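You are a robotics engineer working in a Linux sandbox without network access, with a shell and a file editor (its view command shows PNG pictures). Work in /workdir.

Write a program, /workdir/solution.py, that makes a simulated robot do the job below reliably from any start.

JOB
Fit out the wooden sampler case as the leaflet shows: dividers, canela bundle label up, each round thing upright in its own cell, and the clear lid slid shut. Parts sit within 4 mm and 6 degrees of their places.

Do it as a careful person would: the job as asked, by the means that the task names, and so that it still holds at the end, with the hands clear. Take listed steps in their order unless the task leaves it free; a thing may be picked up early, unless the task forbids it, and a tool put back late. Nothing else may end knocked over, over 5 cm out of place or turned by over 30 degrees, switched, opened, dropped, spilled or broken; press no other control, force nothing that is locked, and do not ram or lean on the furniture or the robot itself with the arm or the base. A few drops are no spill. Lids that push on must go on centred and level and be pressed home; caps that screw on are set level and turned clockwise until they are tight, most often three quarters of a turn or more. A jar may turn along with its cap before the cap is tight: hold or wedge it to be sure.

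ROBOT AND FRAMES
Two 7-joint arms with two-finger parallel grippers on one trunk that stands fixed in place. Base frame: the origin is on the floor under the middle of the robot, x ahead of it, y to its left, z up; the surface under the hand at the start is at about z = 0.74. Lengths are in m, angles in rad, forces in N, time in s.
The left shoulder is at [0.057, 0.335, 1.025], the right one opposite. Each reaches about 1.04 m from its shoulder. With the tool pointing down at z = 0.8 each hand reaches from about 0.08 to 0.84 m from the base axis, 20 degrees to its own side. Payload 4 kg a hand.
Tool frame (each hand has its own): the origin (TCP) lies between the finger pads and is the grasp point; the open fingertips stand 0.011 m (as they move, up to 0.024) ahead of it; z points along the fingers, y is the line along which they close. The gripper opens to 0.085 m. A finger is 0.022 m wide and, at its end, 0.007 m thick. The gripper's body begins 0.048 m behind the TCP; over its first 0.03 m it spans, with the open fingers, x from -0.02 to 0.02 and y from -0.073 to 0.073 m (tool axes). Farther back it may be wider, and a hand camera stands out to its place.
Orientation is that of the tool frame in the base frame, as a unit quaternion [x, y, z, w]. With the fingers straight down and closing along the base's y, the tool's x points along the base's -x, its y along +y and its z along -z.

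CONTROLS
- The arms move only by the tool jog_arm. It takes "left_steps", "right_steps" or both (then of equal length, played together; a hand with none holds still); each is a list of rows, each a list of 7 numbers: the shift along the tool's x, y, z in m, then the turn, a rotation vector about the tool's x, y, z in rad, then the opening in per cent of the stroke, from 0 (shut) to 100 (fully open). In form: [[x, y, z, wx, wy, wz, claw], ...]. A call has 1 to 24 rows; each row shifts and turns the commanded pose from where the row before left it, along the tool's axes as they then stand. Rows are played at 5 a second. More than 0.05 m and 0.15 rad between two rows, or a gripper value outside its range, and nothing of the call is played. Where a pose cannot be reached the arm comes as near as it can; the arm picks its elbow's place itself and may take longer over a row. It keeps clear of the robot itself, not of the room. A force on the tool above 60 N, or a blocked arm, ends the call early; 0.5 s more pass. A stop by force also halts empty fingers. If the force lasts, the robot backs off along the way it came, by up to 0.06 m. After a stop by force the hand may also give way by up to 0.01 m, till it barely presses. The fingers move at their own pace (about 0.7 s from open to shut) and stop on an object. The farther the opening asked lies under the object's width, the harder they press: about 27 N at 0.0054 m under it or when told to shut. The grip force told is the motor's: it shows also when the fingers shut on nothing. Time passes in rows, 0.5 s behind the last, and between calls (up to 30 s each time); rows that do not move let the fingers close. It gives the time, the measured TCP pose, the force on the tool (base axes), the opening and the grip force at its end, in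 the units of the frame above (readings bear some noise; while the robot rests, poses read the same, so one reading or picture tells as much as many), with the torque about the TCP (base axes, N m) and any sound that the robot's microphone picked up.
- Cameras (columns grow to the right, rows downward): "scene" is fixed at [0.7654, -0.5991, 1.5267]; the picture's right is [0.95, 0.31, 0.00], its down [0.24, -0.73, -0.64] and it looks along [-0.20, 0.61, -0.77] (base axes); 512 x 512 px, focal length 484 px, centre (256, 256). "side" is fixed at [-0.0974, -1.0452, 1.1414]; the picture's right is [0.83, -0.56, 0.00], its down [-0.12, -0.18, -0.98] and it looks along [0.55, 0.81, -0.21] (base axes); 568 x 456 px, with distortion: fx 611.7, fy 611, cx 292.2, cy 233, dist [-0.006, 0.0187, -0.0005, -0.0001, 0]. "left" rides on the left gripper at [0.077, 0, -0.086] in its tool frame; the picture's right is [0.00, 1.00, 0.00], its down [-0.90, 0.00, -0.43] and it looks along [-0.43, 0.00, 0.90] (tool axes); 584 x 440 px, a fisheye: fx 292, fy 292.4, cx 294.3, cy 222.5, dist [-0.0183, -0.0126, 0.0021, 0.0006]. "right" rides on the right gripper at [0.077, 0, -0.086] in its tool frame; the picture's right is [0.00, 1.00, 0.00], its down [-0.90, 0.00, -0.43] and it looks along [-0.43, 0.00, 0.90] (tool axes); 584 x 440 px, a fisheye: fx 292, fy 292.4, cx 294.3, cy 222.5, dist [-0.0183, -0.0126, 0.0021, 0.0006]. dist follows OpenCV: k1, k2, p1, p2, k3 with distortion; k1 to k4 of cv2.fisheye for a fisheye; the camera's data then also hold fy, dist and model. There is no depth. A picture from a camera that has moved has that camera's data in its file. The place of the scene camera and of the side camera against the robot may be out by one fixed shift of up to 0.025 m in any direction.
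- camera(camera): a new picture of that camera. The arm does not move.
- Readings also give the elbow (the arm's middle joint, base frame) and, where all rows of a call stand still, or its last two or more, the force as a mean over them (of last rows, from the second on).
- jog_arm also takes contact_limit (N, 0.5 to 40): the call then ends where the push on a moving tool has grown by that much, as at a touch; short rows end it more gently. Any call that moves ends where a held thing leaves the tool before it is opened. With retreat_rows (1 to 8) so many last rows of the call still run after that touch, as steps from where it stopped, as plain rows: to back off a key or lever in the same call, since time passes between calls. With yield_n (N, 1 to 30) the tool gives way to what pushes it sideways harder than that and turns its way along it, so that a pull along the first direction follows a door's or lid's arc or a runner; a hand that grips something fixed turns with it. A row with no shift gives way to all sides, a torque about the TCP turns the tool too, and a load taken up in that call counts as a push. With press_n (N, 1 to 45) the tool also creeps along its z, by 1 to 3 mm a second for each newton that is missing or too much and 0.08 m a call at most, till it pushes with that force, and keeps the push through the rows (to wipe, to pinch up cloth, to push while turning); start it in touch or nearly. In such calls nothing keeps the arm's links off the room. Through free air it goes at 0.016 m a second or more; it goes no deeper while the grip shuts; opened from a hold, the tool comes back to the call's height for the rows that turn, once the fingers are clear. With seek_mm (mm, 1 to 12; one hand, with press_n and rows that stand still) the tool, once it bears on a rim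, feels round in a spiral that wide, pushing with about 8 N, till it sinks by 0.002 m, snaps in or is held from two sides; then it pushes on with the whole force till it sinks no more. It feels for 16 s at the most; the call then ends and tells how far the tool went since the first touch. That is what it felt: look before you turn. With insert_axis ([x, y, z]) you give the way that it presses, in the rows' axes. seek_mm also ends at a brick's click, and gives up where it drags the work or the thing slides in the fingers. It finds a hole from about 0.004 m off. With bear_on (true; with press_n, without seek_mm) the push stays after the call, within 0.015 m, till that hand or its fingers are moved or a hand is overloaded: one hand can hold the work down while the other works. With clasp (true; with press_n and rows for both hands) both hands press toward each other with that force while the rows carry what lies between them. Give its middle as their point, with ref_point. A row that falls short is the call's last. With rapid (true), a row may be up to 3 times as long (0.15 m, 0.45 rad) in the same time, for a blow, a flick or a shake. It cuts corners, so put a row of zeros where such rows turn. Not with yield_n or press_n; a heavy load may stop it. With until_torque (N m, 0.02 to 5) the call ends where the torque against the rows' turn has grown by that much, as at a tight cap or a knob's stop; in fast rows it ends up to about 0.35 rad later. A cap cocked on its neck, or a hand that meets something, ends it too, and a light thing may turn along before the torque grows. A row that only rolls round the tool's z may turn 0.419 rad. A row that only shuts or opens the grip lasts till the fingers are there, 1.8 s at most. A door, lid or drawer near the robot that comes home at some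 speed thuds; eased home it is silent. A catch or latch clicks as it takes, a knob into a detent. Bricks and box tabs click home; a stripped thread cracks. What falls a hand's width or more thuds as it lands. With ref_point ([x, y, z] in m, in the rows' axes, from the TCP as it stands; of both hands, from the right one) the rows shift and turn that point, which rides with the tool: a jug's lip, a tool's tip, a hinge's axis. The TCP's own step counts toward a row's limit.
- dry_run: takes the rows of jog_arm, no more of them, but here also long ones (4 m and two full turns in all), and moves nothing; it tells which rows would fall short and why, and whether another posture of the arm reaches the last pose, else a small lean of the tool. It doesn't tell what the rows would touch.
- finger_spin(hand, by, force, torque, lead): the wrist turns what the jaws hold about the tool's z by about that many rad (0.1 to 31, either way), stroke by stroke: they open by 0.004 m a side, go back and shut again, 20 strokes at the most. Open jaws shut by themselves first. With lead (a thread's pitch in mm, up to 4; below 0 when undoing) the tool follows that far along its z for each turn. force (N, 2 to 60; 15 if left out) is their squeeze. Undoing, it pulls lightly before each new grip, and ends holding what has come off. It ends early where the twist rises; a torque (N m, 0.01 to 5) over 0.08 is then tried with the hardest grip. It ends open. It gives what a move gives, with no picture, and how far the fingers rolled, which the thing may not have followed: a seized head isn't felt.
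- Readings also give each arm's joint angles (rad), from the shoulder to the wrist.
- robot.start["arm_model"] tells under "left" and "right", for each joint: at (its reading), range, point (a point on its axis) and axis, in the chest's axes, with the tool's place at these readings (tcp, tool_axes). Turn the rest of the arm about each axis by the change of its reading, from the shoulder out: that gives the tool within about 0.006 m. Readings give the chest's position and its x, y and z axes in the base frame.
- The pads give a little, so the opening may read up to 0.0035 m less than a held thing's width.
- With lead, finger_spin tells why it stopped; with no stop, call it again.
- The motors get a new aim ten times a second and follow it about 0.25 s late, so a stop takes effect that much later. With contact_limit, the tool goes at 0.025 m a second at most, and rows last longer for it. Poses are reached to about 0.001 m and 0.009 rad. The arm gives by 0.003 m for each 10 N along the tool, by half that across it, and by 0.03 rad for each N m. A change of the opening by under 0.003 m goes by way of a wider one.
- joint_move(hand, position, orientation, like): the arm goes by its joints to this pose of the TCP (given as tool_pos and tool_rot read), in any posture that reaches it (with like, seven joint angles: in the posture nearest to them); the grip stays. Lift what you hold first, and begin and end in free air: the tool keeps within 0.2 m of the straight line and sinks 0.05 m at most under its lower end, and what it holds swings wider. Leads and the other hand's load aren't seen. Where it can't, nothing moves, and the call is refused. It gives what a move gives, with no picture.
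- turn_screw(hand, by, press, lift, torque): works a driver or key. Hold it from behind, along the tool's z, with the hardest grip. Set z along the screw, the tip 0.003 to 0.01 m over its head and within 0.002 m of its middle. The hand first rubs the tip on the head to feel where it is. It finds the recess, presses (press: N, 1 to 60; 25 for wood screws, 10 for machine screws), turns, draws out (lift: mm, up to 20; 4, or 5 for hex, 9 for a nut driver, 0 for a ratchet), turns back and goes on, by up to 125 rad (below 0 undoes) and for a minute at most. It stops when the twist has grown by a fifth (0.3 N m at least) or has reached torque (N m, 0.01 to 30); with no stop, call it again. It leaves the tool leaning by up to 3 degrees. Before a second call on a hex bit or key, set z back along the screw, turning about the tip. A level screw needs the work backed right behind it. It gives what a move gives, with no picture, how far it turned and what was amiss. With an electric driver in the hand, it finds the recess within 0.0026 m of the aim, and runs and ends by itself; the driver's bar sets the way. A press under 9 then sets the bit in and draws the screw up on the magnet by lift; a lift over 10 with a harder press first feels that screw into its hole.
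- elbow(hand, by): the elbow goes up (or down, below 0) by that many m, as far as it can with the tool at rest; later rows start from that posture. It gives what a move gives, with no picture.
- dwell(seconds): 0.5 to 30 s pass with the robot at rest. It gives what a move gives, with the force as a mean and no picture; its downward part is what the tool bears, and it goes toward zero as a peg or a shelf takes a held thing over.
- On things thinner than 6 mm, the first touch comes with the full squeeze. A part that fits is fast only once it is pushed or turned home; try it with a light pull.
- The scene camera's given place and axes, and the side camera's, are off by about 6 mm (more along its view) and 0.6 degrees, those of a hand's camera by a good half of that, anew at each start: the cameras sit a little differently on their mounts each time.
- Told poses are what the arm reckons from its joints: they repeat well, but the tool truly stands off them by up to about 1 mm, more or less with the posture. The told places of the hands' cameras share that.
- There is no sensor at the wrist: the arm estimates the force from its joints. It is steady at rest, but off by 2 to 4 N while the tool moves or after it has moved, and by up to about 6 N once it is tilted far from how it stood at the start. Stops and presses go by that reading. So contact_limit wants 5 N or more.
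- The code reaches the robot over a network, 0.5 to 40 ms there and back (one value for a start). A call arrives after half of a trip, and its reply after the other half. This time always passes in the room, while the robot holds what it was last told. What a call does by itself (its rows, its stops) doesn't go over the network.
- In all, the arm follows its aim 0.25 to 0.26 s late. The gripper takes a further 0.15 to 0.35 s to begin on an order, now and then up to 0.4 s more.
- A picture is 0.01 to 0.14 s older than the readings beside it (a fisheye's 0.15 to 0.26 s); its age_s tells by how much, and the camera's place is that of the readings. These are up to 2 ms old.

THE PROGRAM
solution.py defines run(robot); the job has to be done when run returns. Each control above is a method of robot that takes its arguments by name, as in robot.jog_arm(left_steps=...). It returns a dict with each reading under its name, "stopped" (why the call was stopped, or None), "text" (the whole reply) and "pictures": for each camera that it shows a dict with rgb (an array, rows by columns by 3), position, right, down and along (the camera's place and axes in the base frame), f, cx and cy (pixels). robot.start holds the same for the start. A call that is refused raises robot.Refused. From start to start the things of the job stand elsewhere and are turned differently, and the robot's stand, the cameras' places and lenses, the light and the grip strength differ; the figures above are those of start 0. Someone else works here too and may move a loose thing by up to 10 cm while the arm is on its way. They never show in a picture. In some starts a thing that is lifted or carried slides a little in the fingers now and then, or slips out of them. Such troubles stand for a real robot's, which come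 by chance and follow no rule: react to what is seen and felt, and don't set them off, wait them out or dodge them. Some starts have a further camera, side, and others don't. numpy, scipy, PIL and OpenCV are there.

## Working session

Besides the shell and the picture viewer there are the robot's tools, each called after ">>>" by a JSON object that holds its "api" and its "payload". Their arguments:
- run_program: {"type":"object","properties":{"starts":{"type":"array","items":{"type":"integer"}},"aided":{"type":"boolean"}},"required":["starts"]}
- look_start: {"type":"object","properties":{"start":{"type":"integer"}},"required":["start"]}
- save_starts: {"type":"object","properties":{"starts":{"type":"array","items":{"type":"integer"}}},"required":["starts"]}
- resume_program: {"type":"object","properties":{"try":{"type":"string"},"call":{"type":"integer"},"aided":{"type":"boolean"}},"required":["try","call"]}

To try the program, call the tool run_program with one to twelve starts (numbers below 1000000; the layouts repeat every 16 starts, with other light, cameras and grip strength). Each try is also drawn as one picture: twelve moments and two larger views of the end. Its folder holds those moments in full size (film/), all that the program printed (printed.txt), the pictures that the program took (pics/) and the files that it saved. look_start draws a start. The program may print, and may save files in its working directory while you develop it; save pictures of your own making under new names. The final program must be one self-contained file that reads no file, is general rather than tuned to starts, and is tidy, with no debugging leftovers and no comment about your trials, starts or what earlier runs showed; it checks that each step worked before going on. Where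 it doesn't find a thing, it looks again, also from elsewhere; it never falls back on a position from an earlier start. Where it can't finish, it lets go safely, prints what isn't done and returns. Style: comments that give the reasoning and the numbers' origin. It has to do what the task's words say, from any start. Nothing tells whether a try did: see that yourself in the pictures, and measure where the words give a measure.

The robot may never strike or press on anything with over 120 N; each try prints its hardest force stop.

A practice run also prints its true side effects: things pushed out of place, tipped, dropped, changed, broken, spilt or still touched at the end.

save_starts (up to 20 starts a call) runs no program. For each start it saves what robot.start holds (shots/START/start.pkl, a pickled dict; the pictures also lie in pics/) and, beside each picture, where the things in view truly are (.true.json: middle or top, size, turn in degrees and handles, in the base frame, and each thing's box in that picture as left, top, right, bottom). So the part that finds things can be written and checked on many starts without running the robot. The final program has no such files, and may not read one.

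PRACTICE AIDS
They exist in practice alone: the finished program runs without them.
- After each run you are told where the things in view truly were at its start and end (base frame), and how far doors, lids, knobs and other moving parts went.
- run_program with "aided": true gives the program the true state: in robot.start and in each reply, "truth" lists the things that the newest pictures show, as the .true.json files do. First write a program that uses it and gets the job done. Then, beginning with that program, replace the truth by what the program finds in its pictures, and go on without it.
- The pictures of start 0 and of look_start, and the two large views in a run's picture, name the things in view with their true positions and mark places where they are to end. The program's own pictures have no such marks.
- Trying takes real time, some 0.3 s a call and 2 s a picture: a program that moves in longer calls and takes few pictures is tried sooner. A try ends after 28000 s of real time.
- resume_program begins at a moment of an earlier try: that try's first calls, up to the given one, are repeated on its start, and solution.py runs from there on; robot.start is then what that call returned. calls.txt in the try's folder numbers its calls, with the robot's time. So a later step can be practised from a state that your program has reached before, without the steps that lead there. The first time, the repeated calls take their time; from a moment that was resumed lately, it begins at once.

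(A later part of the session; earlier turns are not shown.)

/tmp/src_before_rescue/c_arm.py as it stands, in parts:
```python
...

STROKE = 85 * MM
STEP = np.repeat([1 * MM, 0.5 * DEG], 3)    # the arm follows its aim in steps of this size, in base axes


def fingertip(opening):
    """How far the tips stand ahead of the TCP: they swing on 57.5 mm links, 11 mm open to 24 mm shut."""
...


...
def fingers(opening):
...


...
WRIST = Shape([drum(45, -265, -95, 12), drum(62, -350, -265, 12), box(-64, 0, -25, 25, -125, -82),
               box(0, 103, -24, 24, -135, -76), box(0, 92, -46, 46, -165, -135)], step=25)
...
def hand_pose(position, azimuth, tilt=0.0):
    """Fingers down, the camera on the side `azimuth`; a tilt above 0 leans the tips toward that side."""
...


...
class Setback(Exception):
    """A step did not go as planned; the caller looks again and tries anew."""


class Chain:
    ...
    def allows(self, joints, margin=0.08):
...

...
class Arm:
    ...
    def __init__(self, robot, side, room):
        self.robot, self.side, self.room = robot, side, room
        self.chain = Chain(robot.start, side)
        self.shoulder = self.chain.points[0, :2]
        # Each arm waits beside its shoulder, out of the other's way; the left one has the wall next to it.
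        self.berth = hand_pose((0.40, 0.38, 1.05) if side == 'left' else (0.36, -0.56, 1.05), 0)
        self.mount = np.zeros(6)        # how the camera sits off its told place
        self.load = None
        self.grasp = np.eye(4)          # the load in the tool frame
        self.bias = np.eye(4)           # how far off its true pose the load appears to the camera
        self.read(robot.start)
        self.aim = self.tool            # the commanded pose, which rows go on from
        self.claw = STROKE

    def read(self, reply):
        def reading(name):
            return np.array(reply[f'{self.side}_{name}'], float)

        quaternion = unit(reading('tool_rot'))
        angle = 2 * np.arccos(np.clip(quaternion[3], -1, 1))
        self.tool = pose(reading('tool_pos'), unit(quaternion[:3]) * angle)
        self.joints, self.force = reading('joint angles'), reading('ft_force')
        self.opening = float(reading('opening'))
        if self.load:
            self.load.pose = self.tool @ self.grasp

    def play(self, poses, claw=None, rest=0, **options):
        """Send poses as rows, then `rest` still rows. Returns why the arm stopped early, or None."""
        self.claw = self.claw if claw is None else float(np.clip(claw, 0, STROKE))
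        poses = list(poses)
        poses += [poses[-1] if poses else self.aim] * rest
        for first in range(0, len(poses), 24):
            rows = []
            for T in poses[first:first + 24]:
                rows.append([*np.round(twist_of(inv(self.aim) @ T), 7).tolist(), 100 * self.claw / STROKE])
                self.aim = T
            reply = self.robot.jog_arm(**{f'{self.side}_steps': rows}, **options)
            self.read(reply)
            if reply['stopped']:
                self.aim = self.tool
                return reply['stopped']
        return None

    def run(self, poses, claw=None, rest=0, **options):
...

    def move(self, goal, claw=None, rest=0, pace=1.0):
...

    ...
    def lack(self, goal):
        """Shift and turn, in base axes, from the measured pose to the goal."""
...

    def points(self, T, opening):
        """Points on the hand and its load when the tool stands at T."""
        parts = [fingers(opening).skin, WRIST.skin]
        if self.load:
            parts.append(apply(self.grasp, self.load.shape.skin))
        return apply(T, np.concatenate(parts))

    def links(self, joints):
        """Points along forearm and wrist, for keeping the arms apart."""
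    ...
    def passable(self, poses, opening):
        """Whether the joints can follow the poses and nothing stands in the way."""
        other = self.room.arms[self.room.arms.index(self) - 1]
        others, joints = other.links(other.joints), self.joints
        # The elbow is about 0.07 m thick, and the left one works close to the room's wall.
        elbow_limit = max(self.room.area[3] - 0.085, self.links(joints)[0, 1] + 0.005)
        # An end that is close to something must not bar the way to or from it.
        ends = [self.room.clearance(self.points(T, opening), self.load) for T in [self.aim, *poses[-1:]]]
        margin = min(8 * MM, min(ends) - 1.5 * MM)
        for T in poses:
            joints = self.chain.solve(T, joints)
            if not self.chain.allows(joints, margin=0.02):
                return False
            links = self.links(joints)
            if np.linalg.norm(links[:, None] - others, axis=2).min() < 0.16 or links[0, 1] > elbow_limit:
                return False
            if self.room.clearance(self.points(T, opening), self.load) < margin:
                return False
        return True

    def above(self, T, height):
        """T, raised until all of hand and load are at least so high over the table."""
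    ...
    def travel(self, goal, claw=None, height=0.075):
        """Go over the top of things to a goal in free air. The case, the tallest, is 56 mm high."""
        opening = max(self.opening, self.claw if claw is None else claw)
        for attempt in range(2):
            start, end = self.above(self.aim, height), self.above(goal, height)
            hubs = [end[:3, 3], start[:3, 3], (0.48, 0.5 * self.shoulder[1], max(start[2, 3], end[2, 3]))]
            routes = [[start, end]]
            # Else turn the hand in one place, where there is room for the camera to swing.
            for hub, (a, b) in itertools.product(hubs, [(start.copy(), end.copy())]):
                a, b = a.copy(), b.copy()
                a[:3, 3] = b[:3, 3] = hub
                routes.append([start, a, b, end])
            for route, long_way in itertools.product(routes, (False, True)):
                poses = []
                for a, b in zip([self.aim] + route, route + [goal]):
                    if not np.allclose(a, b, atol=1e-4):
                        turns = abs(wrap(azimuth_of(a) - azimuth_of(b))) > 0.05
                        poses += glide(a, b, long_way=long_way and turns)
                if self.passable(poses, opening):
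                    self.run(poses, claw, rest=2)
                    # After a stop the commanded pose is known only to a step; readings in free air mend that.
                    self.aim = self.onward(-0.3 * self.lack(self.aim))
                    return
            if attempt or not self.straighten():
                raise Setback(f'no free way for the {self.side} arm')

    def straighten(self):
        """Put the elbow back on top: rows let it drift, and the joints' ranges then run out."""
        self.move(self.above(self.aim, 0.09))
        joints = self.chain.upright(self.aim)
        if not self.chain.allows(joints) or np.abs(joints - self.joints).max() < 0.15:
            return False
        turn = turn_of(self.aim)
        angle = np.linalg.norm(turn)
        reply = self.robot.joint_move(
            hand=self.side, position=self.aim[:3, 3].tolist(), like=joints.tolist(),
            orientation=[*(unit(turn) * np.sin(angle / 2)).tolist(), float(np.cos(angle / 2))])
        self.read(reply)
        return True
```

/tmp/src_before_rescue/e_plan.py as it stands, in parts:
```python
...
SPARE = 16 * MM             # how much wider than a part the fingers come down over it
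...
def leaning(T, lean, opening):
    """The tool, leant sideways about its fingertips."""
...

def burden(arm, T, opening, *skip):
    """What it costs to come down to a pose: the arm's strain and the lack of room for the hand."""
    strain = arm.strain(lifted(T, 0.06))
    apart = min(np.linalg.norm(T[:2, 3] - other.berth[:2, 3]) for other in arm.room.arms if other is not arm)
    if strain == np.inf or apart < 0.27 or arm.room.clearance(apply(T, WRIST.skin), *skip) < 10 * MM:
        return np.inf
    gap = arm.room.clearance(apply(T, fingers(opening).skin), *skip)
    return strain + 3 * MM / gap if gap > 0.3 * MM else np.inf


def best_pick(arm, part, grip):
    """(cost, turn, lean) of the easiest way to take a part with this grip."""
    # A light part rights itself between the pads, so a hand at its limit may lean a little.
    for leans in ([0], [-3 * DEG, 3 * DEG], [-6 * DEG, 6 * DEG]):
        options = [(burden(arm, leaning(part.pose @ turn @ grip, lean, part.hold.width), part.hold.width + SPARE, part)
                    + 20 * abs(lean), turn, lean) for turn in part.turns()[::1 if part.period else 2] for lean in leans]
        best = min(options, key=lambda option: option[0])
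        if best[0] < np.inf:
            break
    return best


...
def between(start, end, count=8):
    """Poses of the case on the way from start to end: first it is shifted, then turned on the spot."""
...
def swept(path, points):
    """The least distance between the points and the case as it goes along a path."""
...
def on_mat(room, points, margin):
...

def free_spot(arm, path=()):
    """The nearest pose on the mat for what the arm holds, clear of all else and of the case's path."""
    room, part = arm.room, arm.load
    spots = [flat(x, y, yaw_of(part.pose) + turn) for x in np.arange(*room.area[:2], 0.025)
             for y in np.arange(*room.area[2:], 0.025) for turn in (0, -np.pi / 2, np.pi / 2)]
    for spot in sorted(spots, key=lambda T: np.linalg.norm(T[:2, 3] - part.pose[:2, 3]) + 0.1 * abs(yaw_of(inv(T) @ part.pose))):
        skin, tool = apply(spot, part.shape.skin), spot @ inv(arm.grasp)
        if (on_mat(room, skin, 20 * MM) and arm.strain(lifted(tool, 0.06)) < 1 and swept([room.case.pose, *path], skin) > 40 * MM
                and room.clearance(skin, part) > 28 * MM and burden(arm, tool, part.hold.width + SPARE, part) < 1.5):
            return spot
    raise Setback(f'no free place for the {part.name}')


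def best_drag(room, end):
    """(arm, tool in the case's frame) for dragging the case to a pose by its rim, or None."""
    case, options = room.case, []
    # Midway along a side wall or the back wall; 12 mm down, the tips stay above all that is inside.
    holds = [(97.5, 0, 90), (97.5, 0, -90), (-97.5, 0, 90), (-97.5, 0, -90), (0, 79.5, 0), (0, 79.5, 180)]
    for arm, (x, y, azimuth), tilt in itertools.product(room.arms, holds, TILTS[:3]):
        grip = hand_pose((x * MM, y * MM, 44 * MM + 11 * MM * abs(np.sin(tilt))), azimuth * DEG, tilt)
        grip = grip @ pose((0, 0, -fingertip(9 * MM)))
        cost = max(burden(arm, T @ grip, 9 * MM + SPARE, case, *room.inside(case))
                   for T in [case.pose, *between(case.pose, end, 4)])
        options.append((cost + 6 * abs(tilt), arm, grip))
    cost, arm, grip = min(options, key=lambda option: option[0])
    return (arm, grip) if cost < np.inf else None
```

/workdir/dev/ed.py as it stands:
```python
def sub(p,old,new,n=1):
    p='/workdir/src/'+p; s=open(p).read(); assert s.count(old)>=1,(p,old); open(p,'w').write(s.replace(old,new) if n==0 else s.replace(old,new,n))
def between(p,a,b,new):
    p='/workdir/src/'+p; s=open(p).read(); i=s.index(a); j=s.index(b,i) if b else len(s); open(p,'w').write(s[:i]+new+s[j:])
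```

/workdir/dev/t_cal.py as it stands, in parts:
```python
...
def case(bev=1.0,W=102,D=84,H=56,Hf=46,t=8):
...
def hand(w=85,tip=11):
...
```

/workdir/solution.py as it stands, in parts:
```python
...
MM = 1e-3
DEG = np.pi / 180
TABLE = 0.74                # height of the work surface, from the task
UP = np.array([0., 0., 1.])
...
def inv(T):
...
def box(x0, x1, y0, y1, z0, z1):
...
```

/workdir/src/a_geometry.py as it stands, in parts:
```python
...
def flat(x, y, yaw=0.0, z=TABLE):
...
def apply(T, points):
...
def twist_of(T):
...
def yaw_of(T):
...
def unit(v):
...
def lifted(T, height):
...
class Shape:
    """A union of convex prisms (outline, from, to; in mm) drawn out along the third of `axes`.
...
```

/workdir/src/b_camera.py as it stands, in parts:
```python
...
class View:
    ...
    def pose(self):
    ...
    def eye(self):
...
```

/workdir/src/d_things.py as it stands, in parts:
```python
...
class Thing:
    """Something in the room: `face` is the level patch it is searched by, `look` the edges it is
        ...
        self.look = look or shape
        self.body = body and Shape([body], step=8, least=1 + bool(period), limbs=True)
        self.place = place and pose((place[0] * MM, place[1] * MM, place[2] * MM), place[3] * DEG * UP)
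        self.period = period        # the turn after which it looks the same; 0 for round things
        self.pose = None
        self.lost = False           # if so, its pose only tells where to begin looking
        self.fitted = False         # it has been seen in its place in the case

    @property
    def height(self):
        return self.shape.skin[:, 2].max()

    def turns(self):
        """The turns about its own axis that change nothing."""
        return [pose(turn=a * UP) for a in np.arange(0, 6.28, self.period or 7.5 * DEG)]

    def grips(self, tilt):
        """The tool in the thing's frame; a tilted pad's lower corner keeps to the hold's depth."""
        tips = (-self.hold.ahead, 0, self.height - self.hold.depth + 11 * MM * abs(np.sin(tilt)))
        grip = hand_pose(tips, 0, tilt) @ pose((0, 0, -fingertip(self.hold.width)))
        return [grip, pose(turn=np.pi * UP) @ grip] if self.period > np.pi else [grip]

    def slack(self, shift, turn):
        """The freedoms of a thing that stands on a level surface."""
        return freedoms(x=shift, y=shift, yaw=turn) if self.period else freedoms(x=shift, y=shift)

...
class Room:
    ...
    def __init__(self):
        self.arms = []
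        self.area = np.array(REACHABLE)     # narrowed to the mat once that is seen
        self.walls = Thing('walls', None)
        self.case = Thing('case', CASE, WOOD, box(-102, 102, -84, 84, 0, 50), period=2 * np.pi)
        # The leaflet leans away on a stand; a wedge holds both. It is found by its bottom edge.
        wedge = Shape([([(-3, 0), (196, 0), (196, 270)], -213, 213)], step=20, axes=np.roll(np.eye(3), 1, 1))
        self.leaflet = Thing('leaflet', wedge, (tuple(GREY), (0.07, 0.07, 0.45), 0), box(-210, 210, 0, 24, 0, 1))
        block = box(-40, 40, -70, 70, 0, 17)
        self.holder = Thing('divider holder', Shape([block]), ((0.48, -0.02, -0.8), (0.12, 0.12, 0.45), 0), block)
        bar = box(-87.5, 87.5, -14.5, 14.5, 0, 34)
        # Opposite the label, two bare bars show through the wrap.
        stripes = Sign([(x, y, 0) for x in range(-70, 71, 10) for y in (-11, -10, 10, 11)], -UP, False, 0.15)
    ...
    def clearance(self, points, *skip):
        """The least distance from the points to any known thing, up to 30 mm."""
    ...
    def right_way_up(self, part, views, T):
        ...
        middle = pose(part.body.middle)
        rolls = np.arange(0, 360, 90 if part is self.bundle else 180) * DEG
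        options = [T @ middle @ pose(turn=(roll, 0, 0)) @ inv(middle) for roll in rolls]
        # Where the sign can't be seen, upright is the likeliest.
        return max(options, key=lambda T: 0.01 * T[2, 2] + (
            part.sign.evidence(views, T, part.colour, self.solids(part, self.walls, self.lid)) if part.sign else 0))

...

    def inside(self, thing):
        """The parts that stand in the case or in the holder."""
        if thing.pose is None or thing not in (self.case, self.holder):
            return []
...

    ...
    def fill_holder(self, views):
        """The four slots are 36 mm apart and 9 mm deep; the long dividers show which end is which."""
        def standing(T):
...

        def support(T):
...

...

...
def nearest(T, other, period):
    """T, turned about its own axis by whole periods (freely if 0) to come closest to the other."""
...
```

View /tmp/m.png

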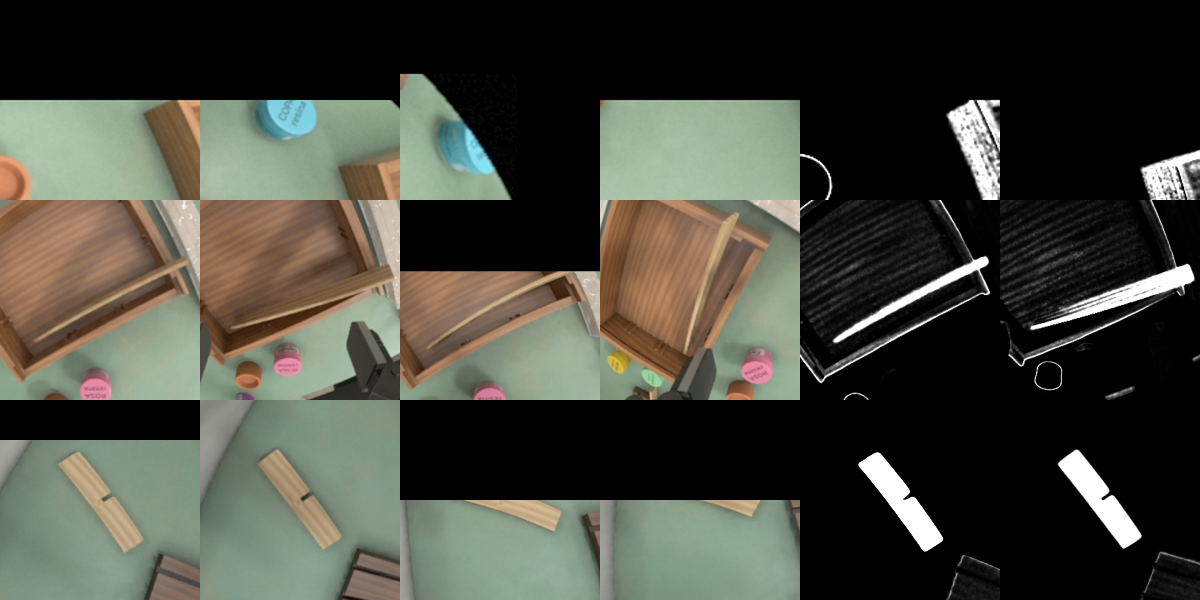

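```bash
cd /workdir/dev; cp -r ../src /tmp/src_ctx_start; python3 - <<'E'
from ed import *
# ---- arm
sub('c_arm.py',"""        self.load = None
        self.grasp = np.eye(4)          # the load in the tool frame
""","""        self.load = None
        self.width = 0.0                # of the load, between the pads
        self.grasp = np.eye(4)          # the load in the tool frame
""")
sub('c_arm.py',"""            if reply['stopped']:
                self.aim = self.tool
                return reply['stopped']
        return None
""","""            stop = reply['stopped']
            if stop:
                self.aim = self.tool
            if self.load and (self.opening < EMPTY or 'left the tool' in (stop or '')):
                part, self.load = self.load, None
                raise Setback(f'the {part.name} has slipped out', lost=part)
            if stop:
                return stop
        return None
""")
sub('c_arm.py',"""STROKE = 85 * MM
""","""STROKE = 85 * MM
EMPTY = 1.5 * MM                            # the thinnest part reads 4 mm, shut fingers read 0
""")
sub('c_arm.py','''    """A step did not go as planned; the caller looks again and tries anew."""
''','''    """A step did not go as planned; the job looks again, first for what is lost, and tries anew."""

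    def __init__(self, message, lost=None):
        super().__init__(message)
        if lost:
            lost.lost, lost.fitted = True, False
''')
sub('c_arm.py','''    def read(self, reply):
''','''    @property
    def other(self):
        return self.room.arms[self.room.arms.index(self) - 1]

    def read(self, reply):
''')
sub('c_arm.py','''    def points(self, T, opening):
''','''    def posture(self, T):
        """The joints for a pose, if they leave a good margin; `strain` alone can't judge a steep tilt."""
        joints = self.chain.upright(T)
        return joints if self.chain.allows(joints, margin=0.15) else None

    def points(self, T, opening):
''')
sub('c_arm.py','''        other = self.room.arms[self.room.arms.index(self) - 1]
        others, joints = other.links(other.joints), self.joints
''','''        others, joints = self.other.links(self.other.joints), self.joints
''')
sub('c_arm.py','''        margin = min(8 * MM, min(ends) - 1.5 * MM)
''','''        margin = min(8 * MM, min(ends[0], max(ends[-1], 2 * MM)) - 1.5 * MM)
''')
sub('c_arm.py','''                    self.run(poses, claw, rest=2)
                    # After''','''                    self.run(poses, claw, rest=2)
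                    if np.any(np.abs(self.lack(goal)) > 8 * STEP):
                        self.aim = self.tool
                        raise Setback(f'the {self.side} arm fell short')
                    # After''')
sub('c_arm.py','''        self.move(self.above(self.aim, 0.09))
        joints = self.chain.upright(self.aim)
''','''        self.move(self.above(self.aim, 0.09))
        joints = self.chain.upright(self.aim)
''')

# ---- things
sub('d_things.py',"""        self.holder = Thing('divider holder', Shape([block]), ((0.48, -0.02, -0.8), (0.12, 0.12, 0.45), 0), block)
""","""        # Its four slots are 36 mm apart and 9 mm deep.
        comb = Shape([box(-40, 40, -70, 70, 0, 8)] + [box(-40, 40, max(y - 15, -70), min(y + 15, 70), 0, 17)
                                                      for y in range(-72, 73, 36)])
        self.holder = Thing('divider holder', comb, ((0.48, -0.02, -0.8), (0.12, 0.12, 0.45), 0), block, Shape([block]))
""")
sub('d_things.py','''"""The four slots are 36 mm apart and 9 mm deep; the long dividers show which end is which."""''','''"""Note the dividers in their slots; the long ones show which end of the holder is which."""''')
sub('d_things.py','''        rolls = np.arange(0, 360, 90 if part is self.bundle else 180) * DEG
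        options = [T @ middle @ pose(turn=(roll, 0, 0)) @ inv(middle) for roll in rolls]
        # Where the sign can't be seen, upright is the likeliest.
        return max(options, key=lambda T: 0.01 * T[2, 2] + (
''','''        rolls = np.arange(0, 360, 90 if part in (self.bundle, self.lid) else 180) * DEG
        options = [T @ middle @ pose(turn=(roll, 0, 0)) @ inv(middle) for roll in rolls]
        # Where the sign can't be seen, upright is the likeliest.
        return max(options, key=lambda T: 0.01 * T[2, 2] + (
''')
sub('d_things.py','''    def inside(self, thing):
''','''    def misplacement(self, part):
        """The part's place as seen from where it is: a twist in its own frame."""
        return twist_of(inv(part.pose) @ nearest(self.case.pose @ part.place, part.pose, part.period))

    def in_place(self, part, shift=3 * MM):
        """The task allows 4 mm and 6 degrees; the rest is left for the error of the pictures."""
        off = self.misplacement(part)
        return np.linalg.norm(off[:3]) < shift and np.linalg.norm(off[3:]) < 4 * DEG

    def inside(self, thing):
''')
sub('d_things.py','''    def turns(self):
''','''    @property
    def centre(self):
        return apply(self.pose, (self.body or self.shape).middle)

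    @property
    def upright(self):
        return self.pose[2, 2] > np.cos(1 * DEG)

    def turns(self):
''')

# ---- plan
between('e_plan.py','def burden(','def best_pick','''def off_table(T, opening):
    return min(apply(T, WRIST.skin)[:, 2].min() - 10 * MM, apply(T, fingers(opening).skin)[:, 2].min()) > TABLE


def burden(arm, T, opening, *skip):
    """What it costs to come down to a pose: the arm's strain and the lack of room for the hand."""
    strain = arm.strain(lifted(T, 0.06))
    if (strain == np.inf or np.linalg.norm((T - arm.other.berth)[:2, 3]) < 0.27 or not off_table(T, opening)
            or arm.room.clearance(apply(T, WRIST.skin), *skip) < 10 * MM):
        return np.inf
    gap = arm.room.clearance(apply(T, fingers(opening).skin), *skip)
    return strain + 3 * MM / gap if gap > 0.3 * MM else np.inf


''')
between('e_plan.py','def free_spot(','def best_drag','')
s=open('/workdir/src/e_plan.py').read()
s+='''

# ---------------------------------------------------------------- fallen parts
# A part that can't be taken by its usual hold is pinched wherever there is room and stood up on the
# mat. A pot is turned by a quarter at a time by tilting the hand; a long part changes hands for that.

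STANDOFF = 0.2              # from here a hand goes straight to a part that the other one holds


def frame(closing, approach, tips, width):
    """The tool pose with these directions whose fingertips meet a thing of this width at a point."""
    T = np.eye(4)
    T[:3] = np.c_[np.cross(closing, approach), closing, approach, tips - fingertip(width) * approach]
    return T


def resting(part, up):
    """The part's pose on a level surface at the origin, with a direction of its own pointing up."""
    axis = np.cross(up, UP)
    T = pose(turn=(unit(axis) if axis.any() else np.array([1, 0, 0])) * np.arccos(np.clip(up[2], -1, 1)))
    T[:3, 3] = -np.r_[apply(T, part.shape.middle)[:2], apply(T, part.shape.skin)[:, 2].min()]
    return T


def best_rest(part, grip, width):
    """(quarter turns from upright, resting pose) nearest to upright that a hand with this grip can give."""
    side = -grip[:3, 2] * (not part.period, 1, 0)
    for quarters, up in enumerate((UP, unit(side), -UP)):
        rest = resting(part, up)
        tool = lifted(rest @ grip, TABLE)
        if up.any() and tool[2, 2] < -np.cos(62 * DEG) and off_table(lifted(tool, 1 * MM), width):
            return quarters, rest
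    return None


def free_spot(arm, path=()):
    """The nearest pose on the mat for what the arm holds, clear of all else and of the case's path."""
    room, part, grip = arm.room, arm.load, inv(arm.grasp)
    quarters, rest = best_rest(part, grip, arm.width) or (0, resting(part, UP))
    now = yaw_of(part.pose @ inv(rest))
    spots = sorted(itertools.product(np.arange(*room.area[:2], 0.025), np.arange(*room.area[2:], 0.025), np.arange(-5, 7) * 30 * DEG),
                   key=lambda spot: np.linalg.norm(spot[:2] - part.centre[:2]) + 0.1 * abs(spot[2]))
    for spot in (flat(x, y, now + turn) @ rest for x, y, turn in spots):
        skin, tools = apply(spot, part.shape.skin), [spot @ grip]
        if quarters == 1 and not part.period:
            # It will be stood up next, by a hand that leans over its top end.
            tools.append(hand_pose(apply(spot, part.shape.middle), np.arctan2(spot[1, 2], spot[0, 2]), -45 * DEG) @ pose((0, 0, -0.02)))
        if (on_mat(room, skin, 30 * MM) and all(arm.strain(lifted(T, 0.06)) < 1 for T in tools)
                and room.clearance(skin, part) > 28 * MM and swept([room.case.pose, *path], skin) > 40 * MM
                and all(burden(arm, lifted(T, 2 * MM), arm.width + SPARE, part) < 1.5 and arm.posture(T) is not None for T in tools)):
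            return spot
    raise Setback(f'no free place for the {part.name}')


def pinches(part):
    """(drawback, tool in the part's frame, width) for each way to pinch a part as it lies."""
    body, up = part.body, part.pose[2, :3]
    size, (A, b) = np.ptp(body.skin, axis=0), body.planes[0]
    sides = [(np.array([-np.sin(a), np.cos(a), 0]), part.hold.width) for a in np.radians(range(0, 360, 180 if part.period else 15))]
    ends = [] if part.period > np.pi else [(UP, size[2]), (-UP, size[2])]
    shifts = [x for x in np.array([25, -25, 0, 50, -50, 75, -75]) * MM if abs(x) < size[0] / 2 - 8 * MM]
    for (closing, width), shift in itertools.product(sides + ends, shifts):
        if abs(closing @ up) > 0.8:
            continue
        down, middle = unit(closing * (closing @ up) - up), body.middle + (shift, 0, 0)
        top = np.min((b - A @ middle) / np.maximum(-A @ down, 1e-6))
        # Across a round side, the pads hold down to 7 mm above its widest line.
        least = top - 7 * MM if not part.period and not closing[2] and abs(down[2]) < 0.7 else 0
        for depth, tilt in itertools.product(np.array([23, 18, 13, 9, 6, 3.5]) * MM, np.radians([0, 15, -15, 30, -30, 45, -45, 57, -57])):
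            grip = frame(closing, pose(turn=closing * tilt)[:3, :3] @ down, middle + (depth - top) * down, width)
            rest = least < depth < 2 * top and best_rest(part, grip, width)
            if rest:
                yield 6 * rest[0] + 15 * MM / (depth - least) + 2 * abs(tilt) + 2 * abs(closing @ up) + 20 * abs(abs(shift) - 25 * MM), grip, width


def best_pinch(room, part):
    """(arm, tool in the part's frame, width, lean, spare) of the best pinch for which there is room, or None."""
    best, limit = None, np.inf
    for drawback, grip, width in sorted(pinches(part), key=lambda pinch: pinch[0]):
        if drawback > limit:
            break
        for lean, spare in itertools.product(np.radians([0, 12, -12]), np.array([16, 8, 4]) * MM):
            T, extra = leaning(part.pose @ grip, lean, width), drawback + 10 * abs(lean) + 12 * MM / spare
            if extra > limit or not off_table(T, width + spare):
                continue
            way_in = np.concatenate([apply(T @ pose((0, 0, -back)), fingers(width + spare).skin) for back in (0, 0.02, 0.04)])
            if room.clearance(way_in) > 0.3 * MM:
                for arm in room.arms:
                    cost = extra + min(burden(arm, T, width + spare, part), np.inf)
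                    if cost < limit and arm.posture(T) is not None:
                        best, limit = (arm, grip, width, lean, spare), cost
    return best


def best_meeting(giver):
    """(the part's pose, the taker's tool in its frame, width) for handing a long part over, or None."""
    room, part, taker, grip = giver.room, giver.load, giver.other, inv(giver.grasp)
    size = np.ptp(part.body.skin, axis=0)
    # The taker comes at right angles, from the part's top if it can, and 50 mm along: the hands are 40 mm thick.
    across, approach = np.round(unit(grip[:3, 2] * (0, 1, 1))), np.round(grip[:3, 1]) * (-1 if grip[2, 1] > 0 else 1)
    held = apply(grip, (0, 0, fingertip(giver.width)))[0]
    extent, width = np.abs(approach) @ size, np.abs(across) @ size
    tips = part.body.middle + (held - np.copysign(50 * MM, held), 0, 0) + approach * (min(part.hold.depth, extent) - extent / 2)
    options = []
    for lean, x, y, yaw, side in itertools.product(np.radians([45, 30, 60]), (0.12, 0.2), (-0.1, 0, 0.1), range(0, 360, 30), (1, -1)):
        T = flat(room.area[0] + x, y, yaw * DEG, TABLE + 0.085) @ resting(part, -np.cos(lean) * across - np.sin(lean) * approach)
        take = frame(side * across, approach, tips, width)
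        options.append((giver.strain(T @ grip) + taker.strain(T @ take) + abs(lean - np.pi / 4), T, take))
    for cost, T, take in sorted(options, key=lambda option: option[0]):
        tools = [(arm, T @ tool @ pose((0, 0, -back))) for back in (0, STANDOFF) for arm, tool in ((giver, grip), (taker, take))]
        if cost < np.inf and all(room.clearance(apply(tool, WRIST.skin), part) > 20 * MM for _, tool in tools):
            postures = [arm.posture(tool) for arm, tool in tools]
            if all(joints is not None for joints in postures):
                forearms = [arm.links(joints)[:6] for (arm, _), joints in zip(tools, postures)]
                if np.linalg.norm(np.r_[forearms[0], forearms[2]][:, None] - np.r_[forearms[1], forearms[3]], axis=2).min() > 0.25:
                    return T, take, width
    return None


def best_shift(room, part):
    """The level shift, with nothing in its way, that gives the hand most room around a part."""
    skin = apply(part.pose, part.body.skin)
    # What matters is the distance to things that stand higher than the part's upper third.
    crown, now = skin * (1, 1, 0) + (skin[:, 2].max() - 2 * MM) * UP, min(room.clearance(skin + 2 * MM * UP, part), 0)
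    shifts = [length * MM * np.array([np.cos(a), np.sin(a), 0]) for length in (5, 10, 16, 25) for a in np.radians(range(0, 360, 30))]
    shifts = [s for s in shifts if all(room.clearance(skin + 2 * MM * UP + u * s, part) > now - 1 * MM for u in (0.5, 1))]
    return max(shifts, key=lambda s: room.clearance(crown + s, part), default=None)
'''
open('/workdir/src/e_plan.py','w').write(s)
E
python3 rooms.py | head -16
```

```text
0 [ 0.375  0.993 -0.435  0.561] [0.619 0.006] 24 [0.772 0.085]
1 [ 0.372  0.993 -0.387  0.612] [0.519 0.108] -64 [0.778 0.118]
2 [ 0.375  0.996 -0.486  0.513] [0.68  0.021] -92 [0.79  0.013]
3 [ 0.276  0.894 -0.489  0.513] [0.561 0.012] -94 [0.673 0.007]
4 [ 0.324  0.945 -0.435  0.561] [0.444 0.056] 179 [0.721 0.133]
5 [ 0.276  0.894 -0.486  0.513] [ 0.561 -0.024] -95 [0.688 0.01 ]
6 [ 0.426  1.047 -0.486  0.513] [ 0.721 -0.025] -94 [0.844 0.013]
7 [ 0.276  0.894 -0.486  0.513] [0.546 0.013] -90 [0.688 0.01 ]
8 [ 0.423  1.044 -0.435  0.561] [0.662 0.054] -14 [0.841 0.064]
9 [ 0.324  0.945 -0.435  0.564] [0.593 0.042] -100 [0.721 0.037]
10 [ 0.372  0.99  -0.387  0.612] [0.634 0.074] -178 [0.787 0.115]
11 [ 0.375  0.993 -0.486  0.51 ] [0.661 0.042] 180 [0.79  0.013]
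12 [ 0.327  0.945 -0.486  0.513] [ 0.614 -0.013] 93 [0.739 0.013]
13 [ 0.372  0.996 -0.438  0.561] [0.653 0.053] -89 [ 0.757 -0.035]
14 [ 0.276  0.894 -0.486  0.51 ] [0.565 0.062] -179 [0.688 0.013]
15 [ 0.372  0.996 -0.438  0.564] [0.659 0.079] 74 [0.79  0.064]
```

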